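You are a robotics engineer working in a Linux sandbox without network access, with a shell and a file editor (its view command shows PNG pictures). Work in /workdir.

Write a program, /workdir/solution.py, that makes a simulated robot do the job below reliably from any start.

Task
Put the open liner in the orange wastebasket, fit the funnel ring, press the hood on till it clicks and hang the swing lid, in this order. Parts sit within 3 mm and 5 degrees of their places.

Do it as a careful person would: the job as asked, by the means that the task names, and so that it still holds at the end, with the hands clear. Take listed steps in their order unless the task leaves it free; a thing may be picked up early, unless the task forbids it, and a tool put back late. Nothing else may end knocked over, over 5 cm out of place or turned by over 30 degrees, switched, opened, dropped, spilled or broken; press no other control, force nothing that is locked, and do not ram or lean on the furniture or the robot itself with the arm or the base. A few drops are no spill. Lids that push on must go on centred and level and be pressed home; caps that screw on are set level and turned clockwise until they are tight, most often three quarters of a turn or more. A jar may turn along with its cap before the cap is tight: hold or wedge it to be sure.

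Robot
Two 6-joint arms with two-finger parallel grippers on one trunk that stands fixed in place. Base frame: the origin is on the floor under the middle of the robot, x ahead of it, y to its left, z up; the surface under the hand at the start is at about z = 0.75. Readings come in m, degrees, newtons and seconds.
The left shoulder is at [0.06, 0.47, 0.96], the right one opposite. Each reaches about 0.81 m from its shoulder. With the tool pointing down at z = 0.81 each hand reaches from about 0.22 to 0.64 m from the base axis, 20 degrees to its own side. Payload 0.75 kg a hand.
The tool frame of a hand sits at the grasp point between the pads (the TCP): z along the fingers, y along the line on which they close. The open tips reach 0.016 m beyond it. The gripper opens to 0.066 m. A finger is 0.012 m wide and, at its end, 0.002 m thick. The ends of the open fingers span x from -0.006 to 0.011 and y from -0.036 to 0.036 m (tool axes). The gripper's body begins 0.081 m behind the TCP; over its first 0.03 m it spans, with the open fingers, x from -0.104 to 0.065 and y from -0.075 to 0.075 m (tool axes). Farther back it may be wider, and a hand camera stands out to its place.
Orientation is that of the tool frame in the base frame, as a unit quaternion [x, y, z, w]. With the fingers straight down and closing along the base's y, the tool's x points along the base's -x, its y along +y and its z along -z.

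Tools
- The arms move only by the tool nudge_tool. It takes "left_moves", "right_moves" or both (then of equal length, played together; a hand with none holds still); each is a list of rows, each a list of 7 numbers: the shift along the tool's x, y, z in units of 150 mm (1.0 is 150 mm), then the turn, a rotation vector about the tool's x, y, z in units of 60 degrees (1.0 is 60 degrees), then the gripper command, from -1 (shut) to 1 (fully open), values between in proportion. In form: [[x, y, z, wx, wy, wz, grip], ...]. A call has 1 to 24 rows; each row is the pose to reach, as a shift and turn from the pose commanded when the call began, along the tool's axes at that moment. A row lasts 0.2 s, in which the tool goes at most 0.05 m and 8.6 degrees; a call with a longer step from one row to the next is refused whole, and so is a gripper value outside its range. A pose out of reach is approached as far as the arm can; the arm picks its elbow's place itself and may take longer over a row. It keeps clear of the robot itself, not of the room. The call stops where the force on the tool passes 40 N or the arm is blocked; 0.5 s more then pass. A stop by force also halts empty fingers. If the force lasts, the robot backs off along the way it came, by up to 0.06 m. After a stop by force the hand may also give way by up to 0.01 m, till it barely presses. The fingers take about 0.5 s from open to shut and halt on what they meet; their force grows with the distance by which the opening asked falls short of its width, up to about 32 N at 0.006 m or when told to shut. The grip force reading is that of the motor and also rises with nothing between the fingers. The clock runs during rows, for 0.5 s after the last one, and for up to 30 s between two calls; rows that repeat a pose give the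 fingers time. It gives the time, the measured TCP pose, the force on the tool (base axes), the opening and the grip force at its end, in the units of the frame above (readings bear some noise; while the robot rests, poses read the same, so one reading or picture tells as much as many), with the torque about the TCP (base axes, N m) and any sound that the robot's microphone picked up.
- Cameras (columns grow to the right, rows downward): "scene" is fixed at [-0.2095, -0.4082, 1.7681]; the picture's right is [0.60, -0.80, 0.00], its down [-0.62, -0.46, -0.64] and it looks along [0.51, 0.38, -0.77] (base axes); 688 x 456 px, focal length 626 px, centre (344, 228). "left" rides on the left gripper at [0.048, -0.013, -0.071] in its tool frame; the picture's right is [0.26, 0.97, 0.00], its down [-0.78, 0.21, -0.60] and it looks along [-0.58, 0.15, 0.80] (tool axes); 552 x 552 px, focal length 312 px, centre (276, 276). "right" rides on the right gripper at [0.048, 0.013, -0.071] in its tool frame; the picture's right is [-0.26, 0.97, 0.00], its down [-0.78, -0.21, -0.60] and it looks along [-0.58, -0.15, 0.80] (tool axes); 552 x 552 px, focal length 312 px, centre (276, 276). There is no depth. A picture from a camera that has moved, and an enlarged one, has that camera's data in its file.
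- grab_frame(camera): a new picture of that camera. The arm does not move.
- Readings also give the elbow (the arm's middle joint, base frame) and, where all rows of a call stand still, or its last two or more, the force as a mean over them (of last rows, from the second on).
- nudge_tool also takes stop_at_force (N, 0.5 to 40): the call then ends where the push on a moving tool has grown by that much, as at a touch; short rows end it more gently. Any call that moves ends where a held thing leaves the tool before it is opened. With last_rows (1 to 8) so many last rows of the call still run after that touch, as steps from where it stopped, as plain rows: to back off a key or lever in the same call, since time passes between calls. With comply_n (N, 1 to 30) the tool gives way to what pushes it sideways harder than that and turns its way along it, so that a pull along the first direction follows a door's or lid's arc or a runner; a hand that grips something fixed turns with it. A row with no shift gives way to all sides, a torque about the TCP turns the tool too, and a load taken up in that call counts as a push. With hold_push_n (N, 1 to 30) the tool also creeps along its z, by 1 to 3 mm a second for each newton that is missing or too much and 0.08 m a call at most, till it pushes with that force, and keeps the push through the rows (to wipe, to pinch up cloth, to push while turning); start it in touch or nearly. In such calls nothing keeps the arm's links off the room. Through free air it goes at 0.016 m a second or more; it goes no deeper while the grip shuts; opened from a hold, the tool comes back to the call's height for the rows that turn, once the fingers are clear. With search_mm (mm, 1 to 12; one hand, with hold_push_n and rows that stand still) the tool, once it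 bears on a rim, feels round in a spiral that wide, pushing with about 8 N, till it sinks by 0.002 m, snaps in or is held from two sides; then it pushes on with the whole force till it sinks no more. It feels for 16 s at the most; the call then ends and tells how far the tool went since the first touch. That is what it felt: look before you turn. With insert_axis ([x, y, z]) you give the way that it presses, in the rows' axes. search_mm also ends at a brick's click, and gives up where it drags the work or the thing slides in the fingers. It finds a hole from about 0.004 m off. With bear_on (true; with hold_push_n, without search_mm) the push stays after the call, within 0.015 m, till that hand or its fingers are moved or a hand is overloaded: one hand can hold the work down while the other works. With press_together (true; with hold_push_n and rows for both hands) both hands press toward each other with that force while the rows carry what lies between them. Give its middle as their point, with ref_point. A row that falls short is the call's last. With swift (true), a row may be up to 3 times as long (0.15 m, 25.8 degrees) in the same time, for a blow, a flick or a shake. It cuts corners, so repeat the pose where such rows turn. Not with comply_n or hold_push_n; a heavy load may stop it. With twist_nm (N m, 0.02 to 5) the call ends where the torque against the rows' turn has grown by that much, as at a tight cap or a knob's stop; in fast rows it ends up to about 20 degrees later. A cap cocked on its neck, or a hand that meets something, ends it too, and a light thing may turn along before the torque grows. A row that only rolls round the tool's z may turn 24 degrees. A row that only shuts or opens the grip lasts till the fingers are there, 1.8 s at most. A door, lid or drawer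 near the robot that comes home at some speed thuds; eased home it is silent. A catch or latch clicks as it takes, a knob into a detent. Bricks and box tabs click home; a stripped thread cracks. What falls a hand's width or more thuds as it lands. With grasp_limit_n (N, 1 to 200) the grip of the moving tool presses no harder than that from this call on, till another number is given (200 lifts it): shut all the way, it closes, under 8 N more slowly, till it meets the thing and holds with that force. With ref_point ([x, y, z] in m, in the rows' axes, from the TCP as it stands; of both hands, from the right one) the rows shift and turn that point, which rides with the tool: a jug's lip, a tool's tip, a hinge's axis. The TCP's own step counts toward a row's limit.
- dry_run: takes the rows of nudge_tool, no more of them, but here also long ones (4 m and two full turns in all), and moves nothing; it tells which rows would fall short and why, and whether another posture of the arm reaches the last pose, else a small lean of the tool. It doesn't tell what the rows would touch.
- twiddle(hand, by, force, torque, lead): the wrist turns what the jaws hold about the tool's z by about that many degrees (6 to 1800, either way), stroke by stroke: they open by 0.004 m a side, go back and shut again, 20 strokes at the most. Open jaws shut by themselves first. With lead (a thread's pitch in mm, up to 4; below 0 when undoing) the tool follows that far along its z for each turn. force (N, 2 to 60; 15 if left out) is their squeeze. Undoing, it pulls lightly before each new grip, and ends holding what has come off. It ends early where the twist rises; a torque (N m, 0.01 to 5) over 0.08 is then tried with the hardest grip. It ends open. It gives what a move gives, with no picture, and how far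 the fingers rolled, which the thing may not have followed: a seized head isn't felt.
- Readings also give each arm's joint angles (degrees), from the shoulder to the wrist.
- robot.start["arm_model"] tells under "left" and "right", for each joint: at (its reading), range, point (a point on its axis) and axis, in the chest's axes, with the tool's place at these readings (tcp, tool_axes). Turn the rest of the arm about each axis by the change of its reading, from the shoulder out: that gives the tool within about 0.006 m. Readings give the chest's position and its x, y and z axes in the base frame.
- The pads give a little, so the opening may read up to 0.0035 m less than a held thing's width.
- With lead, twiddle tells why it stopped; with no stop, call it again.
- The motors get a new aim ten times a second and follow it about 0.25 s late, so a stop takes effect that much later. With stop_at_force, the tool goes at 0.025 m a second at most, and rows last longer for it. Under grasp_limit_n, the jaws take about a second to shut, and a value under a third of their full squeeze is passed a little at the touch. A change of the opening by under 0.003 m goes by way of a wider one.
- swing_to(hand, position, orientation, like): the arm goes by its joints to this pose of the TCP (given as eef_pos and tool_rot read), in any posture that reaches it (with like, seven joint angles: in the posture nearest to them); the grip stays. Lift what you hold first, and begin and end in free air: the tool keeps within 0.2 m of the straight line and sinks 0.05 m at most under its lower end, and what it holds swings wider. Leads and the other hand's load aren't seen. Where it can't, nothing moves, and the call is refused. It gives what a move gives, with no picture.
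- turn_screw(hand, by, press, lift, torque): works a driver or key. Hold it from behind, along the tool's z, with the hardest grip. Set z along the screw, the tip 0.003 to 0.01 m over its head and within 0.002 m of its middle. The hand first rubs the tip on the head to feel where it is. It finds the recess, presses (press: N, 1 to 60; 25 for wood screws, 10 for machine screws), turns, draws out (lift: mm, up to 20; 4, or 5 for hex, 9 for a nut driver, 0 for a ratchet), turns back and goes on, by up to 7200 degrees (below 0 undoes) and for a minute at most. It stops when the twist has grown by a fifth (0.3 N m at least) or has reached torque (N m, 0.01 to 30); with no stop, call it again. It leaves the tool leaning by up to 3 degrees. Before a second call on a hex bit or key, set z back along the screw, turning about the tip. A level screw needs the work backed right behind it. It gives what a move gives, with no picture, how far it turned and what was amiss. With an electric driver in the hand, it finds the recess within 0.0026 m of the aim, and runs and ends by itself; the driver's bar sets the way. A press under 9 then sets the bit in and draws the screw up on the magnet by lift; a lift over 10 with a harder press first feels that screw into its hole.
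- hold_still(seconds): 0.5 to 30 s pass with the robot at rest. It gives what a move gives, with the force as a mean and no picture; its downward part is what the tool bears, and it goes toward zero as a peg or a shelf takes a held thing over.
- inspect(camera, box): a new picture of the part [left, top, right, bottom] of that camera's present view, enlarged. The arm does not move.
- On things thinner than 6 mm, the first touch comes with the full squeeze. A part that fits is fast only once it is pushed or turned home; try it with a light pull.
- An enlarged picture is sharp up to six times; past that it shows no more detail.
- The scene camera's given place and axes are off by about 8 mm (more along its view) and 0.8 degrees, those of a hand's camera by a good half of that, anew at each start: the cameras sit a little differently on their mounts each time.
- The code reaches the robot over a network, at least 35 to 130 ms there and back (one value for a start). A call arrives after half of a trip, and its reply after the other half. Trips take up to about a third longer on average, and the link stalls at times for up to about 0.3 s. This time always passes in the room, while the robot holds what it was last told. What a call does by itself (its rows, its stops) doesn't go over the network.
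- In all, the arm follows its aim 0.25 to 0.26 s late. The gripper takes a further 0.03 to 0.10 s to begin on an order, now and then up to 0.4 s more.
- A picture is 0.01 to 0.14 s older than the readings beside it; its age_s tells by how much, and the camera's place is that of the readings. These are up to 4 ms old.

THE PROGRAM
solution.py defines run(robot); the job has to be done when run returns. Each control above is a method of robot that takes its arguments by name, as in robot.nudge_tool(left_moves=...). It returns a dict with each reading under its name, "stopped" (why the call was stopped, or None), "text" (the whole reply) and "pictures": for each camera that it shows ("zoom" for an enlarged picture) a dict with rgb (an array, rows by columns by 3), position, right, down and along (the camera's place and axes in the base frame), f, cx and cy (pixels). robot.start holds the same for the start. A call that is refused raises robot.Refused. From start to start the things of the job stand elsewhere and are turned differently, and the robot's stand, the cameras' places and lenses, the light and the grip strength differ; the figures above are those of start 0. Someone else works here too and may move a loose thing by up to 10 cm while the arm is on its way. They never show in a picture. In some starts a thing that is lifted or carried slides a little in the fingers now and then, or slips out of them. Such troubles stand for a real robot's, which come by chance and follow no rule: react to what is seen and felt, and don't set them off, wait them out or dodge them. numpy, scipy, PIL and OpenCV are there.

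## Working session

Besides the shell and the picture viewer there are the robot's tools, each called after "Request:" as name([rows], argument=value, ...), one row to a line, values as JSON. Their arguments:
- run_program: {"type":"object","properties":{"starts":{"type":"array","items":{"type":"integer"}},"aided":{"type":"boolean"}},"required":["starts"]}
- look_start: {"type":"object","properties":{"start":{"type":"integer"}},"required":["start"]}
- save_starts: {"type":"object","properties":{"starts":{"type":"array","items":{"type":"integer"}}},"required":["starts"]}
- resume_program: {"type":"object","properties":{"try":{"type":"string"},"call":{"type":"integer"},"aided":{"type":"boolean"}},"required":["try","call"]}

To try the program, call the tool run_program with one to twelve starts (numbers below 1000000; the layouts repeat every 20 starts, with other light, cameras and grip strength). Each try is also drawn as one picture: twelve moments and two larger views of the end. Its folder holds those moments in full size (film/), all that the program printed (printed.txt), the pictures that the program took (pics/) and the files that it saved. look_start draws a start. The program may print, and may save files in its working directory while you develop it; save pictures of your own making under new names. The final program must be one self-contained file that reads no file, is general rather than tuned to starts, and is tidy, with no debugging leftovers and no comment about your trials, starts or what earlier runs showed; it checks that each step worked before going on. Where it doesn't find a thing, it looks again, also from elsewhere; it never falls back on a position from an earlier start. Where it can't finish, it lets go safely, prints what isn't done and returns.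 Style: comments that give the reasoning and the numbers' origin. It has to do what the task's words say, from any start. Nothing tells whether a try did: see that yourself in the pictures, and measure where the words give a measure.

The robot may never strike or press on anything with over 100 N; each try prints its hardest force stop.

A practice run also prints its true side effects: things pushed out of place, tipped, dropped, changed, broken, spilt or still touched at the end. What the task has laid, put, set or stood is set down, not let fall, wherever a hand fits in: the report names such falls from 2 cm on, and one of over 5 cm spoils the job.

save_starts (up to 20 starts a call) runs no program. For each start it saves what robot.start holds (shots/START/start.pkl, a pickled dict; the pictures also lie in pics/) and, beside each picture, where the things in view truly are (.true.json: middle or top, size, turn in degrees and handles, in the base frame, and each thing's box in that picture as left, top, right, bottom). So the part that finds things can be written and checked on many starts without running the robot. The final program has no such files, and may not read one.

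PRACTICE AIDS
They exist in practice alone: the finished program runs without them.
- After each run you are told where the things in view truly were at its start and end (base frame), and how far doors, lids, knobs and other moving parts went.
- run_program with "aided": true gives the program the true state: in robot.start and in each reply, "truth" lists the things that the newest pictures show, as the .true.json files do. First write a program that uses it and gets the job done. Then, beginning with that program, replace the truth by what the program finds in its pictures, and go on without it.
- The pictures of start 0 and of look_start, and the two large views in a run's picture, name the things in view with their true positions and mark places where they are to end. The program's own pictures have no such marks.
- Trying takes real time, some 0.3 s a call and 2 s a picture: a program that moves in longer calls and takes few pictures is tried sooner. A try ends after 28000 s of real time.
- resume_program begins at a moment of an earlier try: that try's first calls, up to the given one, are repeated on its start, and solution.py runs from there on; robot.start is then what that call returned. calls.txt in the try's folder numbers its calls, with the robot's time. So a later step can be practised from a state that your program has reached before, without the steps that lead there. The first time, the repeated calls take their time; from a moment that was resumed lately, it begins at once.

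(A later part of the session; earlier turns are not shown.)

```bash
cd /workdir; ls; wc -l src/*; cat mk.sh; cat src/a_geometry.py
```

```text
__pycache__
dev
mk.sh
mont.py
pics
runs
shots
solution.py
src
src_old2
start0
v
  225 src/a_geometry.py
  300 src/b_vision.py
  196 src/c_arm.py
  135 src/d_rig.py
  185 src/e_plan.py
  360 src/f_job.py
 1401 total
#!/bin/bash
# no argument: final file; "dev": with diagnostics; other: experiment
cd /workdir
if [ -z "$1" ]; then cat src/[a-z]_*.py | grep -v '#D$' > solution.py
else cat src/[a-z]_*.py dev/exp_base.py dev/$1.py > solution.py; fi
python3 -m py_compile solution.py
import collections
import copy
import itertools

import cv2
import numpy as np
from scipy.spatial.transform import Rotation

MM = 0.001
DEG = np.pi / 180
TABLE = 0.75  # height of the work surface, from the robot's description
HANDS = ("left", "right")


# ---------------------------------------------------------------- rigid motions

def pose(position=(0, 0, 0), turn=(0, 0, 0)):
    """4 x 4 pose from a position and a rotation vector."""
    result = np.eye(4)
    result[:3, :3] = Rotation.from_rotvec(turn).as_matrix()
    result[:3, 3] = position
    return result


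def shift(x=0.0, y=0.0, z=0.0):
    return pose((x, y, z))


def spin(x=0.0, y=0.0, z=0.0):
    return pose(turn=(x, y, z))


def inverse(frame):
    result = np.eye(4)
    result[:3, :3] = frame[:3, :3].T
    result[:3, 3] = -frame[:3, :3].T @ frame[:3, 3]
    return result


def apply(frame, points):
    return np.asarray(points) @ frame[:3, :3].T + frame[:3, 3]


def offset(frame, other):
    """Shift and rotation vector that lead from frame to other, in the frame's axes."""
    step = inverse(frame) @ other
    return np.r_[step[:3, 3], Rotation.from_matrix(step[:3, :3]).as_rotvec()]


def moved(frame, step):
    """The reverse of offset."""
    return frame @ pose(step[:3], step[3:])


def from_axes(x, y, z, position):
    """Pose from axes that are rounded, hence not quite square to each other."""
    return pose(position, Rotation.from_matrix(np.c_[x, y, z]).as_rotvec())


def heading(frame):
    return np.arctan2(frame[1, 0], frame[0, 0])


def same_way(frame, like):
    """The pose, or its half turn (after which all parts look the same), whichever is nearer to like."""
    return frame if frame[:3, 0] @ like[:3, 0] > 0 else frame @ spin(z=np.pi)


def about(point, turn):
    """A turn by a rotation vector about a point."""
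    return pose(point, turn) @ shift(*-np.asarray(point))


def unit(vectors):
    return vectors / np.maximum(np.linalg.norm(vectors, axis=-1, keepdims=True), 1e-12)


def dot(a, b):
    return (a * b).sum(-1)


# ---------------------------------------------------------------- shapes

def outline(half_x, half_y, z, radius=0):
    """Level rectangle, with rounded corners if a radius is given."""
    points = []
    for k, (sx, sy) in enumerate(((1, 1), (-1, 1), (-1, -1), (1, -1))):
        for angle in np.linspace(k, k + 1, 5 if radius else 1) * np.pi / 2:
            points.append((sx * (half_x - radius) + radius * np.cos(angle),
                           sy * (half_y - radius) + radius * np.sin(angle), z))
    return points


def skin(*loops):
    """Triangles that join each closed loop to the next."""
    return [triangle for a, b in zip(loops, loops[1:]) for i in range(len(a))
            for triangle in ((a[i - 1], a[i], b[i]), (a[i - 1], b[i], b[i - 1]))]


def cap(loop):
    return [(loop[0], a, b) for a, b in zip(loop[1:], loop[2:])]


def slab(x0, x1, top, bottom):
    """Prism along x; top and bottom give the y >= 0 half of its symmetric section."""
    top, bottom = ([(-y, z) for y, z in half[::-1] if y > 0] + half for half in (top, bottom))
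    ends = [[(x, y, z) for y, z in top + bottom[::-1]] for x in (x0, x1)]
    return skin(*ends) + [triangle for e in ends for i in range(len(top) - 1)
                          for triangle in cap([e[i], e[i + 1], e[-2 - i], e[-1 - i]])]


def rod(x0, x1, z, radius):
    ends = [[(x, radius * np.cos(a), z + radius * np.sin(a))
             for a in np.arange(14) * np.pi / 7] for x in (x0, x1)]
    return skin(*ends) + cap(ends[1])


def behind(triangles, eye, points):
    """Which points have a triangle between them and the eye."""
    rays, corners = points - eye, triangles - eye
    sides = np.cross(corners, np.roll(corners, -1, 1))
    volume = dot(sides[:, 0], corners[:, 2])
    a, b, c = (rays @ (sides[:, k] * np.sign(volume)[:, None]).T for k in range(3))
    # A point's own faces must not count, so the last 0.4 mm of the ray are left out.
    reach = 1 - 0.4 * MM / np.linalg.norm(rays, axis=1, keepdims=True)
    return ((a > 0) & (b > 0) & (c > 0) & (np.abs(volume) < (a + b + c) * reach)).any(1)


class Shape:
    """A part's surface and points every 3 mm along its edges.

    The origin is the middle of the part's foot, x runs along its long side. `painted` are the
    faces that show the part's colour from above; `slack` is how far the real part may differ.
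    The arguments are in mm.
    """

    def __init__(self, name, colour, triangles, painted=None, slack=0.6):
        self.name, self.colour, self.slack = name, colour, slack * MM
        self.triangles, self.painted = np.array(triangles) * MM, np.array(painted or triangles) * MM
        self.size = np.abs(self.triangles).max((0, 1))
        wings = {}
        for triangle in self.triangles.round(7):
            for k in range(3):
                ends = tuple(sorted(map(tuple, (triangle[k - 2], triangle[k - 1]))))
                wings.setdefault(ends, []).append(triangle[k])
        samples = []
        for (a, b), tips in wings.items():
            a, span = np.array(a), np.subtract(b, a)
            along, tips = unit(span), np.array([tips[0], tips[-1]]) - a
            faces = unit(tips - np.outer(tips @ along, along))
            count = int(np.linalg.norm(span) / (3 * MM) + 0.5)
            if faces[0] @ faces[1] > -0.995:
                samples += [(a + span * (i + 0.5) / count, along, *faces) for i in range(count)]
        self.points, self.along, self.face_a, self.face_b = np.array(samples).transpose(1, 0, 2)
        # The facets of something rounded show as an edge only on the contour.
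        self.sharp = dot(self.face_a, self.face_b) > -0.75
        self.tints = np.full(len(self.points), colour, object)

    def joined(self, other, frame):
        """This shape with another one fixed on top of it, whose colour is then the one to look for."""
        both = copy.copy(self)
        both.colour, both.painted = other.colour, apply(frame, other.painted[other.painted[:, :, 2].min(1) > 0])
        for name, motion in (("triangles", frame), ("points", frame), ("sharp", None), ("tints", None),
                             *((name, shift(*-frame[:3, 3]) @ frame) for name in ("along", "face_a", "face_b"))):
            added = getattr(other, name)
            setattr(both, name, np.concatenate([getattr(self, name), added if motion is None else apply(motion, added)]))
        both.size = np.abs(both.triangles).max((0, 1))
        return both

    def visible(self, eye):
        """Indices of the edge points seen from eye, and which of them lie on a contour."""
        across = np.cross(self.along, self.points - eye)
        contour = dot(across, self.face_a) * dot(across, self.face_b) > 0
        index = np.flatnonzero(contour | self.sharp)
        index = index[~behind(self.triangles, eye, self.points[index])]
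        return index, contour[index]


def make_shapes():
    """The five parts. The sizes (mm) were measured by fitting these forms to enlarged pictures."""
    foot, floor = outline(67.6, 54.6, 0, 8), outline(65, 52.5, 4, 5)
    rim = [outline(73.85 + out, 61.35 + out, 148.7 + up, 7.4 + out)
           for out, up in 1.5 * np.array([(np.cos(a), np.sin(a)) for a in np.linspace(0, np.pi, 6)])]
    basket = cap(foot) + cap(floor) + skin(foot, *rim, floor)
    foot, mouth = outline(60.5, 46.8, 0, 3.5), outline(60.8, 47.5, 132, 3.5)
    liner = cap(foot) + skin(foot, mouth)
    section = [outline(*corner) for corner in (
        (75, 62.5, 25), (66.2, 53.7, 25), (66.2, 53.7, 22.5), (67.3, 54.8, 22.49),
        (44.5, 32.3, 0.8), (46.4, 34.4, 0), (69.3, 56.8, 22.5), (75, 62.5, 22.5))]
    ring, flange = skin(*section, section[0]), skin(*section[:2])
    section = [outline(*corner) for corner in (
        (79, 66.5, 0), (78.6, 66.2, 18), (59.2, 49.5, 18), (59.2, 49.5, 15.5),
        (76.5, 64, 15.5), (76.5, 64, 0))]
    gable = [(3.1, 46.3), (3.11, 51), (7.8, 56.8), (55.5, 18.01)]
    hood = skin(*section, section[0])
    lid = (slab(-58.2, 58.2, [(0, 30.8), (46, 2.6)], [(0, 27), (44.8, 0)])
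           + slab(-21.6, 21.6, [(2.7, 44.2)], [(2.7, 29)]))
    for side in (1, -1):
        hood += slab(side * 59.3, side * 64.2, gable, [(y, 18) for y, _ in gable])
        lid += rod(side * 58.2, side * 68, 28.9, 2.4)
    return (Shape("wastebasket", "orange", basket), Shape("liner", "black", liner, liner + cap(mouth), slack=1.6),
            Shape("funnel ring", "white", ring, flange), Shape("hood", "slate", hood),
            Shape("swing lid", "orange", lid))


BASKET, LINER, RING, HOOD, LID = make_shapes()

# A finger's outline as its own camera sees it, in the tool frame with y counted from the
# pad: the back, the end and the front edge. Triangulated from pictures at several openings.
FINGER_EDGES = np.array([[(15.4, 16.4, -18), (9.1, 2.1, 14)],
                         [(7.6, 0.4, 16), (-0.9, 0.4, 16)],
                         [(-3.1, 0.7, 11), (-15.6, 4.1, -25)]]) * MM


def gripper_surface(opening):
    """Triangles that wrap the fingers and the hand a little generously, in the tool frame."""
    def section(x0, x1, y0, y1, z):
        return [(x0, y0, z), (x1, y0, z), (x1, y1, z), (x0, y1, z)]

    finger = [section(-3.5, 10, -0.7, 3, 17.3), section(-15.5, 17, 0, 18.5, -18),
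              section(-23, 21, 0, 32, -36), section(-34, 21, 0, 42, -72)]
    finger = np.array(skin(*finger) + cap(finger[0])) + (0, opening / 2 / MM, 0)
    body = [section(-34, 21, -75, 75, -72), section(-45, 30, -75, 75, -115),
            section(-30, 30, -30, 30, -116), section(-30, 30, -30, 30, -220)]
    return np.concatenate([finger, finger * (1, -1, 1), skin(*body) + cap(body[0])]) * MM
```

```bash
cd /workdir; cat src/b_vision.py src/c_arm.py
```

```text
# ---------------------------------------------------------------- pictures

def sample(image, pixels):
    """Bilinear lookup; pixels has the shape (rows, columns, 2)."""
    return cv2.remap(image, pixels.astype(np.float32), None, cv2.INTER_LINEAR,
                     borderMode=cv2.BORDER_REPLICATE)


def soft_step(value, low, high):
    """-1 up to low, +1 from high on."""
    return np.clip(2 * (value - low) / (high - low) - 1, -1, 1)


class Body:
    """Something whose pose is estimated: a camera, or a part with its shape.

    `doubt` holds the standard deviations of the pose along and about its own axes.
    """

    def __init__(self, frame, doubt, shape=None):
        self.pose, self.doubt, self.shape = frame, np.array(doubt, float), shape


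STANDING = (0.05, 0.05, 0.2 * MM, 0.1 * DEG, 0.1 * DEG, 0.5)  # free only on its support
FIXED = (0.01 * MM,) * 3 + (0.01 * DEG,) * 3
WIDE_SEARCH = (30, 18, 11, 7, 5, 3, 2.5)


class Picture:
    """A picture, its camera, and the grippers (triangles in the camera's frame) that hide things."""

    def __init__(self, data, camera, screens=()):
        self.rgb, self.camera, self.screens = data["rgb"], camera, list(screens)
        self.focal = data["f"]
        self.centre = np.array([data["cx"], data["cy"]]) - 0.5  # pixel centres are whole numbers
        self.limit = np.array(self.rgb.shape[1::-1])
        # The root evens out the noise and lifts edges in the dark parts.
        root = cv2.GaussianBlur(np.sqrt(self.rgb.astype(np.float32) / 255 + 0.01), (0, 0), 0.9)
        self.slope = [cv2.Sobel(root, cv2.CV_32F, *order) / 8 for order in ((1, 0), (0, 1))]
        self.noise = float(np.median(np.linalg.norm(self.slope[0], axis=2)))
        self.colours = {}

    def pixels(self, points):
        """Points of the camera's frame in the picture."""
        return self.centre + self.focal * points[..., :2] / np.maximum(points[..., 2:], 1 * MM)

    def paint(self, triangles, scale=1.0, corner=(0, 0), size=None):
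        """Mask of triangles (camera frame), scaled and cut out from corner on."""
        size = np.ceil(self.limit * scale).astype(int) if size is None else size
        mask = np.zeros(size[::-1], np.uint8)
        corners = (self.pixels(triangles) + 0.5) * scale - 0.5 - corner
        for triangle in np.round(np.clip(corners, -1e5, 1e5) * 8).astype(np.int32):
            cv2.fillConvexPoly(mask, triangle, 1, shift=3)
        return mask

    def colour(self, name):
        """Map from -1 to 1 of how much a pixel looks like the named colour."""
        if not self.colours:
            rgb = cv2.GaussianBlur(self.rgb.astype(np.float32), (0, 0), 1.2) + 4
            # The light's cast and strength come from the grey table: it fills most of the
            # picture's dull (chroma under 0.3) and not dark pixels.
            light = rgb.mean(2)
            dull = (np.ptp(rgb, axis=2) < 0.3 * rgb.max(2)) & (light > 0.6 * np.percentile(light, 85))
            rgb /= np.median(rgb[dull], 0) if dull.any() else light.mean()
            red, green, blue = rgb.transpose(2, 0, 1)
            light = rgb.mean(2)
            around = cv2.medianBlur(np.uint8(np.clip(light * 120, 0, 255)), 41) / np.float32(120)
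            self.colours = {
                "orange": np.minimum(soft_step(np.log(red / green), 0.12, 0.4), soft_step(red, 0.2, 0.4)),
                "black": -soft_step(red, 0.45, 0.8),
                "slate": np.minimum(soft_step(np.log(blue / red), 0.03, 0.2), -soft_step(blue, 1.0, 1.3)),
                "white": np.minimum(soft_step(light / np.maximum(around, 0.85), 1.0, 1.2),
                                    -soft_step(np.abs(np.log(red / blue)), 0.2, 0.4))}
        return self.colours[name]

    def grain(self, body):
        """The unit in which the body's edges are judged: a pixel, or more if it is close or enlarged."""
        shape = body.shape
        distance = np.linalg.norm(apply(body.pose, (0, 0, 0.8 * shape.size[2])) - self.camera.pose[:3, 3])
        return max(1.0, shape.slack * self.focal / distance / 1.3)

    def edges(self, body, others, reach, vote=False):
        """Looks for the body's edges within reach pixels of where its pose puts them.

        Returns the edge points that should show (body frame), the edges' normals in the
        picture, the pixels found, their weights (0: none found) and the contour flags.
        """
        shape, view = body.shape, inverse(self.camera.pose) @ body.pose
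        index, contour = shape.visible(inverse(view)[:3, 3])
        points = apply(view, shape.points[index])
        pixels = self.pixels(points)
        shown = (points[:, 2] > 0.02) & ((pixels > 3) & (pixels < self.limit - 4)).all(1)
        for screen in self.screens + [apply(inverse(self.camera.pose) @ other.pose, other.shape.triangles)
                                      for other in others if other is not body]:
            shown[shown] = ~behind(screen, np.zeros(3), points[shown])
        index, contour, pixels = index[shown], contour[shown], pixels[shown]
        if not len(index):
            return np.zeros((0, 3)), pixels, pixels, np.zeros(0), contour
        along = unit(self.pixels(apply(view, shape.points[index] + 0.1 * MM * shape.along[index])) - pixels)
        normal = along[:, ::-1] * (-1, 1)
        inward = self.pixels(apply(view, shape.points[index] + 0.1 * MM * (shape.face_a + shape.face_b)[index])) - pixels
        normal *= np.where(dot(normal, inward) > 0, -1, 1)[:, None]
        steps = np.arange(-reach, reach + 0.25, 0.5)
        line = pixels[:, None] + normal[:, None] * steps[:, None]
        # Three parallel lines are averaged, against the grain.
        slope = np.stack([sum(sample(s, line + k * along[:, None]) for k in (-2, 0, 2)) / 3
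                          for s in self.slope], -1)
        strength, stray = (np.linalg.norm(dot(slope, way[:, None, None]), axis=2) for way in (normal, along))
        middle = strength[:, 1:-1]
        peak = ((middle > strength[:, :-2]) & (middle >= strength[:, 2:])
                & (middle > 2.5 * stray[:, 1:-1]) & (middle > 0.002 + 1.5 * self.noise))
        merit = peak * np.minimum(middle / 0.03, 1)  # an edge counts fully from a slope of 0.03 a pixel on
        # On a contour, an edge at which the part's colour ends counts thrice as much as a shadow's or a glint's.
        for tint in set(shape.tints[index]):
            mine = contour & (shape.tints[index] == tint)
            drop = sum(np.sign(k) * sample(self.colour(tint), line[:, 1:-1] - k * normal[:, None]) for k in (-4, -2, 2, 4))
            merit[mine] *= np.clip(drop[mine] / 3, 0, 1) * 0.67 + 0.33
        # Rims have edges side by side, and the nearest one is often the wrong one. So a wide search
        # first lets all points vote for a common shift, and then takes the edges nearest to that.
        expected, spread = np.zeros((len(index), 1)), reach
        if vote:
            shifts = np.array(list(itertools.product(np.linspace(-0.8, 0.8, 21) * reach, repeat=2)))
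            shifts = shifts[np.linalg.norm(shifts, axis=1) < 0.81 * reach]
            nearness = np.exp(-(np.subtract.outer(steps[1:-1], steps) / (0.15 * reach)) ** 2)
            ballots = (merit[:, :, None] * nearness[None]).max(1) * np.where(contour, 1, 0.5)[:, None]
            votes = np.take_along_axis(ballots, np.round(2 * (normal @ shifts.T + reach)).astype(int), 1).sum(0)
            expected = normal @ shifts[np.argmax(votes * (1 - 0.1 * dot(shifts, shifts) / reach ** 2))][:, None]
            spread = reach / 2
        merit = merit * np.exp(-2 * ((steps[1:-1] - expected) / spread) ** 2)
        best, rows = merit.argmax(1) + 1, np.arange(len(index))
        a, b, c = (strength[rows, best + k] for k in (-1, 0, 1))
        distance = steps[best] + np.clip(0.25 * (a - c) / np.minimum(a - 2 * b + c, -1e-9), -0.5, 0.5)
        weight = (merit.max(1) > 0) * np.minimum(b / 0.03, 1)
        return shape.points[index], normal, pixels + normal * distance[:, None], weight, contour

    def support(self, body, others=()):
        """Share of the body's contour that an edge confirms, and how many points show."""
        points, normal, found, weight, contour = self.edges(body, others, 3 * self.grain(body))
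        miss = dot(self.pixels(apply(inverse(self.camera.pose) @ body.pose, points)) - found, normal)
        hits = (weight > 0) & (np.abs(miss) < 1.3 * self.grain(body))
        return (hits[contour].mean() if contour.any() else 0.0), int(contour.sum())


def fit(pictures, parts, reaches=WIDE_SEARCH):
    """Moves cameras and parts, each as its doubt allows, till the parts' edges meet the pictures'.

    Gauss-Newton on the distances across the edges, with Cauchy weights against clutter.
    Each entry of reaches is one new search for the edges, that many grains wide.
    """
    bodies = list({id(b): b for b in [p.camera for p in pictures] + list(parts)}.values())
    slot = {id(body): slice(6 * k, 6 * k + 6) for k, body in enumerate(bodies)}
    priors = [body.pose for body in bodies]
    stiffness = np.concatenate([body.doubt for body in bodies]) ** -2.0
    for reach in reaches:
        matches = [(picture, part, picture.grain(part),
                    picture.edges(part, parts, reach * picture.grain(part), vote=reach > 5))
                   for picture in pictures for part in parts]
        for _ in range(3):
            hessian = np.diag(stiffness)
            gradient = stiffness * np.concatenate([offset(a, b.pose) for a, b in zip(priors, bodies)])
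            for picture, part, grain, (points, normal, found, weight, contour) in matches:
                view = inverse(picture.camera.pose) @ part.pose
                seen = apply(view, points)
                miss = dot(picture.pixels(seen) - found, normal)
                pull = np.c_[normal, -dot(normal, seen[:, :2]) / seen[:, 2]] * picture.focal / seen[:, 2:]
                own = pull @ view[:3, :3]
                jacobian = np.zeros((len(points), len(gradient)))
                jacobian[:, slot[id(picture.camera)]] = -np.c_[pull, np.cross(seen, pull)]
                jacobian[:, slot[id(part)]] = np.c_[own, np.cross(points, own)]
                # Neighbouring points err alike, so each counts as a reading good to 2 grains only.
                trust = weight * np.where(contour, 1, 0.5) / (1 + (4 * miss / reach / grain) ** 2) / (2 * grain) ** 2
                hessian += jacobian.T @ (jacobian * trust[:, None])
                gradient += jacobian.T @ (miss * trust)
            step = -np.linalg.solve(hessian, gradient)
            for body in bodies:
                body.pose = moved(body.pose, step[slot[id(body)]])


def guesses(picture, shape, rests, region, count=4):
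    """The poses on the table at which the shape's colour and outline suit the picture best.

    A mask of the shape, ringed by a band that should have another colour, is slid over
    the colour map at a third of the size. Perspective changes the mask, so it is drawn
    anew for each 7 cm cell of the region ((x0, x1), (y0, y1)) and each 15 degrees.
    """
    scale, margin, cell = 1 / 3, 150, 0.07
    colour = cv2.resize(picture.colour(shape.colour), None, fx=scale, fy=scale, interpolation=cv2.INTER_AREA)
    for screen in picture.screens:
        colour[picture.paint(screen, scale, size=np.array(colour.shape[::-1])) > 0] = 0
    colour = np.pad(colour, margin)
    to_camera, found = inverse(picture.camera.pose), []
    axes = [np.linspace(low + cell / 2, high - cell / 2, max(1, round((high - low) / cell)))
            for low, high in region]
    for (x, y), rest in itertools.product(itertools.product(*axes), rests):
        top = apply(shift(x, y, TABLE) @ rest, shape.painted.reshape(-1, 3))
        middle = apply(to_camera, np.array([x, y, top[:, 2].mean()]))
        spot = picture.pixels(middle)
        if middle[2] < 0.1 or (spot < 0).any() or (spot > picture.limit).any():
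            continue
        slide = int(0.7 * cell * picture.focal * scale / middle[2]) + 1
        for yaw in np.arange(0, 180 if rest[2, 2] ** 2 > 0.99 else 360, 15) * DEG:
            view = to_camera @ shift(x, y, TABLE) @ spin(z=yaw) @ rest
            pixels = picture.pixels(apply(view, shape.triangles.reshape(-1, 3))) * scale
            corner = np.floor(pixels.min(0)).astype(int) - 5
            size = np.ceil(pixels.max(0)).astype(int) + 5 - corner
            low, high = corner + margin - slide, corner + margin + size + slide
            if (low < 0).any() or (high > colour.shape[::-1]).any():
                continue
            window = colour[low[1]:high[1], low[0]:high[0]]
            if (window > 0).mean() < 0.03:
                break
            mask = picture.paint(apply(view, shape.painted), scale, corner, size)
            band = cv2.dilate(mask, np.ones((7, 7), np.uint8)) - mask
            score = cv2.matchTemplate(window, np.float32(mask / mask.sum() - band / band.sum()), cv2.TM_CCORR)
            _, best, _, at = cv2.minMaxLoc(score)
            ray = picture.camera.pose[:3, :3] @ np.r_[
                (spot + (np.array(at) - slide) / scale - picture.centre) / picture.focal, 1]
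            eye = picture.camera.pose[:3, 3]
            place = eye + ray * (top[:, 2].mean() - eye[2]) / min(ray[2], -0.05)
            found.append((best / 2, shift(place[0], place[1], TABLE) @ spin(z=yaw) @ rest))
    chosen = []
    for score, frame in sorted(found, key=lambda entry: -entry[0]):
        if score > 0.2 and len(chosen) < count and all(
                np.linalg.norm(frame[:3, 3] - other[:3, 3]) > 0.03 or abs(frame[:3, 0] @ other[:3, 0]) < 0.85
                or frame[:3, 2] @ other[:3, 2] < 0.85 for other in chosen):
            chosen.append(frame)
    return chosen


def colour_match(picture, part, others=()):
    """How well the part's colour fills its painted faces and ends at their border (up to 1)."""
    to_camera = inverse(picture.camera.pose)
    mask = picture.paint(apply(to_camera @ part.pose, part.shape.painted))
    band = cv2.dilate(mask, np.ones((13, 13), np.uint8)) - mask
    for screen in picture.screens + [apply(to_camera @ o.pose, o.shape.triangles) for o in others]:
        free = 1 - picture.paint(screen)
        mask, band = mask * free, band * free
    if not mask.any() or not band.any():
        return 0.0
    colour = picture.colour(part.shape.colour)
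    return float(colour[mask > 0].mean() - colour[band > 0].mean()) / 2


def recognise(picture, shape, region, expected=(), rests=(np.eye(4),), least=150):
    """The best fit of a shape that lies on the table within the region, or None.

    At least `least` points of its contour must show. The picture's camera is left at the
    pose that goes with the fit.
    """
    camera, best = picture.camera.pose, (0, None, picture.camera.pose)
    for guess in [*expected, *guesses(picture, shape, rests, region)]:
        picture.camera.pose, part = camera, Body(guess, STANDING, shape)
        fit([picture], [part])
        (support, count), colour = picture.support(part), colour_match(picture, part)
        if support > 0.68 and colour > 0.35 and count >= least and support + colour > best[0]:
            best = (support + colour, part, picture.camera.pose)
    picture.camera.pose = best[2]
    return best[1]


def camera_mount(hand, data):
    """Pose in the tool frame of a hand's camera, corrected by where its open fingers show.

    The camera sits some mm off its given place; the fingers are the reference that counts.
    data is a picture with fully open fingers; the nominal place is from the robot's description.
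    """
    side = 1 if hand == "left" else -1
    nominal = from_axes((side * 0.2566, 0.9665, 0), (-0.7756, side * 0.206, -0.5968),
                        (-0.5768, side * 0.1529, 0.8025), (0.048, -side * 0.0125, -0.0715))
    picture = Picture(data, None)
    light = cv2.GaussianBlur(np.sqrt(picture.rgb.max(2).astype(np.float32) / 255), (0, 0), 1)
    points, along = [], []
    for finger, ((a, b), count) in itertools.product((1, -1), zip(FINGER_EDGES, (24, 8, 24))):
        points += list((np.linspace(a, b, count) + (0, 0.033, 0)) * (1, finger, 1))
        along += [(b - a) * (finger, 1, finger) / 100] * count
    points, along = np.array(points), np.array(along)

    def project(error, points=points):
        return picture.pixels(apply(inverse(shift(*error[:3]) @ nominal @ spin(*error[3:])), points))

    error = np.zeros(6)
    outward = unit(project(error, points + along) - project(error))[:, ::-1] * (-1, 1)
    grid = np.array(list(itertools.product(range(-12, 13), range(-10, 11), range(-12, 13, 2)))) * MM
    pixels = project(error, points - grid[:, None])
    contrast = sample(light, pixels + 3 * outward) - sample(light, pixels - 3 * outward)
    error[:3] = grid[np.clip(contrast, -0.15, 0.15).mean(1).argmax()]
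    stiffness = np.array((10 * MM,) * 3 + (0.7 * DEG,) * 3) ** -2.0
    for reach in (5, 3, 3):
        steps = np.arange(-reach, reach + 0.1, 0.25)
        line = project(error)[:, None] + outward[:, None] * steps[:, None]
        rise = sample(light, line + 0.75 * outward[:, None]) - sample(light, line - 0.75 * outward[:, None])
        miss = steps[rise.argmax(1)]
        trust = (rise.max(1) > 0.04) / (1 + (3 * miss / reach) ** 2)
        jacobian = np.array([dot(project(error + 1e-5 * e) - project(error), outward) / 1e-5 for e in np.eye(6)])
        error += np.linalg.solve(jacobian * trust @ jacobian.T + np.diag(stiffness),
                                 jacobian @ (trust * miss) - stiffness * error)
    confirmed = (rise.max(1) > 0.04) & (np.abs(miss) < 1.1)
    return shift(*error[:3]) @ nominal @ spin(*error[3:]), confirmed.reshape(2, -1).mean(1).min()


# ---------------------------------------------------------------- arms

class Linkage:
    """Kinematics of one arm, sized from robot.start["arm_model"].

    The six angles turn about z, y, y, z, y, z of an arm that points straight up at zero.
    """

    def __init__(self, start, hand):
        model = start["arm_model"][hand]
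        chest = from_axes(*start["chest axes"], start["chest position"])
        joints = [0, 1, 3, 4, 5, 6]  # the model's third joint is a dummy without travel
        _, shoulder, elbow, _, wrist, _ = np.array(model["point"])[joints]
        self.base = chest @ shift(*shoulder)
        self.upper, self.fore, self.palm = np.linalg.norm(
            np.diff([shoulder, elbow, wrist, model["tcp"]], axis=0), axis=1)
        # The upper arm is cranked forward; the left arm counts its three rolls the other way.
        self.crank = np.arccos(unit(elbow - shoulder)[2]) - model["at"][1] * DEG
        mirror = np.sign(model["axis"][0][2])
        self.limits = np.sort(np.array(model["range"])[joints].T * (mirror, 1, 1, mirror, 1, mirror), 0) * DEG

    def frames(self, angles):
        """Frames after each of the six joints; the last one is the tool's."""
        a = angles
        steps = (spin(z=a[0]), spin(y=a[1]),
                 pose(self.upper * np.array([np.sin(self.crank), 0, np.cos(self.crank)]), (0, a[2], 0)),
                 spin(z=a[3]), pose((0, 0, self.fore), (0, a[4], 0)), pose((0, 0, self.palm), (0, 0, a[5])))
        return list(itertools.accumulate(steps, np.matmul, initial=self.base))[1:]

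    def tool(self, angles):
        return self.frames(angles)[-1]

    def angles(self, tool):
        """Joint angles with the elbow up and the wrist bent down, or None out of reach."""
        tool = inverse(self.base) @ tool
        x, y, z = tool[:3, 3] - self.palm * tool[:3, 2]
        bend = (x * x + y * y + z * z - self.upper ** 2 - self.fore ** 2) / (2 * self.upper * self.fore)
        if abs(bend) > 1.01:
            return None
        bend = np.arccos(np.clip(bend, -1, 1))
        waist = np.arctan2(y, x)
        lean = np.arctan2(np.hypot(x, y), z) - np.arctan2(self.fore * np.sin(bend), self.upper + self.fore * np.cos(bend))
        wrist = (spin(y=-lean - bend) @ spin(z=-waist) @ tool)[:3, :3]
        return np.array([waist, lean - self.crank, bend + self.crank, np.arctan2(wrist[1, 2], wrist[0, 2]),
                         np.arccos(np.clip(wrist[2, 2], -1, 1)), np.arctan2(wrist[2, 1], -wrist[2, 0])])

    def solve(self, tool):
        """As angles, but None also near a joint's limit or with the arm all but stretched."""
        angles = self.angles(tool)
        if angles is None or angles[2] < self.crank + 12 * DEG or angles[4] < 15 * DEG:
            return None
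        return angles if ((angles > self.limits[0] + 7 * DEG) & (angles < self.limits[1] - 7 * DEG)).all() else None


class Trouble(Exception):
    """A step did not work out; the text says how."""


# The joints stick and slip. One that has slid for a while rests behind its command by LAG
# (measured), repeatably to about 0.5 mm at the tool. RUN_UP is the travel that this takes.
LAG = np.array([0.35, 0.55, 0.45, 0.1, 0.1, 0.3]) * DEG
RUN_UP = np.array([1.0, 1.8, 1.5, 1.0, 1.0, 1.1]) * DEG
SAG = np.array([0, 0.3, 0, 0, 0, 0]) * DEG
FULL_OPENING = 0.066
DOWN = spin(y=np.pi)  # fingers down, closing along y
PARKING = (0.24, 0.45, 1.14)  # high, and ahead of the shoulder (left hand; mirrored for the right)


class Hand:
    """One arm. All poses here are true ones: the readings are corrected by `error`."""

    def __init__(self, rig, name):
        self.rig, self.name = rig, name
        self.side = 1 if name == "left" else -1
        self.linkage = Linkage(rig.reading, name)
        self.error = np.zeros(6)  # true minus read joint angles, learnt from the pictures
        self.aim = self.read()  # joint angles last commanded
        self.course = np.ones(6)  # the way in which each joint last slid in a precise move
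        self.opening = FULL_OPENING  # opening last commanded
        self.mount, self.mount_quality = camera_mount(name, rig.reading["pictures"][name])

    def read(self):
        reading = self.rig.reading
        turn = Rotation.from_quat(reading[self.name + "_tool_rot"]).as_rotvec()
        return self.linkage.angles(pose(reading[self.name + "_eef_pos"], turn))

    def tool(self):
        return self.linkage.tool(self.read() + self.error)

    def width(self):
        return self.rig.reading[self.name + "_gripper_width"]

    def looking(self, eye, target, up):
        """Tool pose that puts the camera at eye, with the target 18 degrees above the picture's
        middle, where the fingers do not hide it."""
        along = unit(np.subtract(target, eye))
        right = unit(np.cross(along, up))
        return from_axes(right, np.cross(along, right), along, eye) @ spin(x=-18 * DEG) @ inverse(self.mount)

    def angles_for(self, tool):
        angles = self.linkage.angles(tool)
        if angles is None:
            raise Trouble(f"a pose is out of the {self.name} hand's reach")
        return angles - self.error

    def play(self, rows, **options):
        """Sends joint angles as rows of tool poses."""
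        units = np.repeat([0.15, 60 * DEG], 3)
        for k in range(0, len(rows), 24):
            origin = self.linkage.tool(self.aim)
            moves = [[*map(float, offset(origin, self.linkage.tool(row)) / units),
                      2 * float(self.opening) / FULL_OPENING - 1] for row in rows[k:k + 24]]
            try:
                self.rig.reading = self.rig.robot.nudge_tool(**{self.name + "_moves": moves}, **options)
            except self.rig.robot.Refused as refusal:
                raise Trouble(f"the {self.name} arm refused a move ({refusal})") from None
            self.aim = np.array(rows[k:k + 24][-1])
            # After a stop, or a row that fell short, the robot's command is where the tool is.
            short = np.abs(self.aim - self.read()).max() > 6 * DEG
            if self.rig.reading["stopped"] or short:
                self.aim = self.read()
                raise Trouble(f"the {self.name} arm stopped ({self.rig.reading['stopped'] or 'out of reach'})")

    def move(self, waypoints, pace=1.0):
        """Moves through joint waypoints, at pace times 0.15 m and 35 degrees a second."""
        corners = np.array([self.aim, *waypoints])
        path = np.concatenate([corners[:1]] + [np.linspace(a, b, 9)[1:] for a, b in zip(corners, corners[1:])])
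        tools = [self.linkage.tool(angles) for angles in path]
        steps = np.array([offset(a, b) for a, b in zip(tools, tools[1:])]).reshape(-1, 2, 3)
        clock = np.r_[0, np.cumsum((np.linalg.norm(steps, axis=2) / (0.03, 7 * DEG)).max(1) / pace + 1e-6)]
        ticks = np.linspace(0, clock[-1], int(clock[-1]) + 2)[1:]
        self.play(np.array([np.interp(ticks, clock, joint) for joint in path.T]).T)

    def go(self, tool, pace=1.0):
        self.move([self.angles_for(tool)], pace)

    def glide(self, tool, pace=0.5):
        """As go, but in a straight line."""
        start = self.tool()
        self.move([self.angles_for(moved(start, offset(start, tool) * share))
                   for share in (0.25, 0.5, 0.75, 1)], pace)

    def drawn_back(self, tool):
        """The waypoint above and behind a pose by which the hand comes and goes, if it is in reach."""
        ways = [self.linkage.solve(shift(z=up) @ tool @ shift(z=-0.05)) for up in (0.07, 0.04, 0.01)]
        return [angles - self.error for angles in ways if angles is not None][:1]

    def park(self):
        parking = self.angles_for(shift(*np.multiply(PARKING, (1, self.side, 1))) @ DOWN)
        if np.abs(parking - self.aim)[:5].max() > 3 * DEG:
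            low = self.tool()[2, 3] < 1.08
            self.move(self.drawn_back(self.tool()) * int(low) + [np.r_[parking[:5], self.aim[5]]])

    def visit(self, tool):
        """Goes to a pose by way of the parking place, where the wide hand has room to roll."""
        self.park()
        goal = self.angles_for(tool)
        self.move([np.r_[self.aim[:5], goal[5]]], 1.2)
        self.move(self.drawn_back(tool) + [goal])

    def grip(self, opening, **options):
        self.opening = opening
        self.play([self.aim] * 4, **options)

    def land(self, tool, way, tolerance=1 * MM, tries=3, sway=1.0):
        """Runs up to a pose from the pose `way`, and again with the lag corrected till the hand
        is within tolerance. Height counts half, since it is less critical.

        `sway` shortens the run-up of the joints that move the hand sideways, where room is short.
        """
        goal = self.angles_for(tool)
        run_up = self.angles_for(way) - goal
        self.course = np.where(run_up > 0, -1, 1)
        run_up = -self.course * np.maximum(np.abs(run_up), RUN_UP * (sway, 1, 1, sway, sway, sway))
        lag = self.course * LAG - SAG
        for attempt in range(tries):
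            if np.abs(self.aim - goal).max() > 2 * np.abs(run_up).max():
                self.move([goal + lag + run_up], 0.5)
            start, top = self.aim, goal + lag + run_up
            self.play([(start + top) / 2, top] + [goal + lag + run_up * s for s in (1, 0.8, 0.6, 0.4, 0.2, 0, 0)])
            lag += np.clip(goal - self.read(), -DEG, DEG) * (1 if attempt == 0 else 0.5)
            if np.linalg.norm((self.tool() - tool)[:3, 3] * (1, 1, 0.5)) < tolerance:
                break

    def follow(self, tools, pace=0.1):
        """Goes on from a landing through some poses. A joint keeps its lag unless it turns back."""
        last, lag, waypoints = self.read(), self.aim - self.read(), []
        for tool in tools:
            goal = self.angles_for(tool)
            course = np.where(np.abs(goal - last) > 0.2 * DEG, np.sign(goal - last), self.course)
            lag = lag + (course - self.course) * LAG
            waypoints += [last + lag, goal + lag]
            last, self.course = goal, course
        self.move(waypoints, pace)
```

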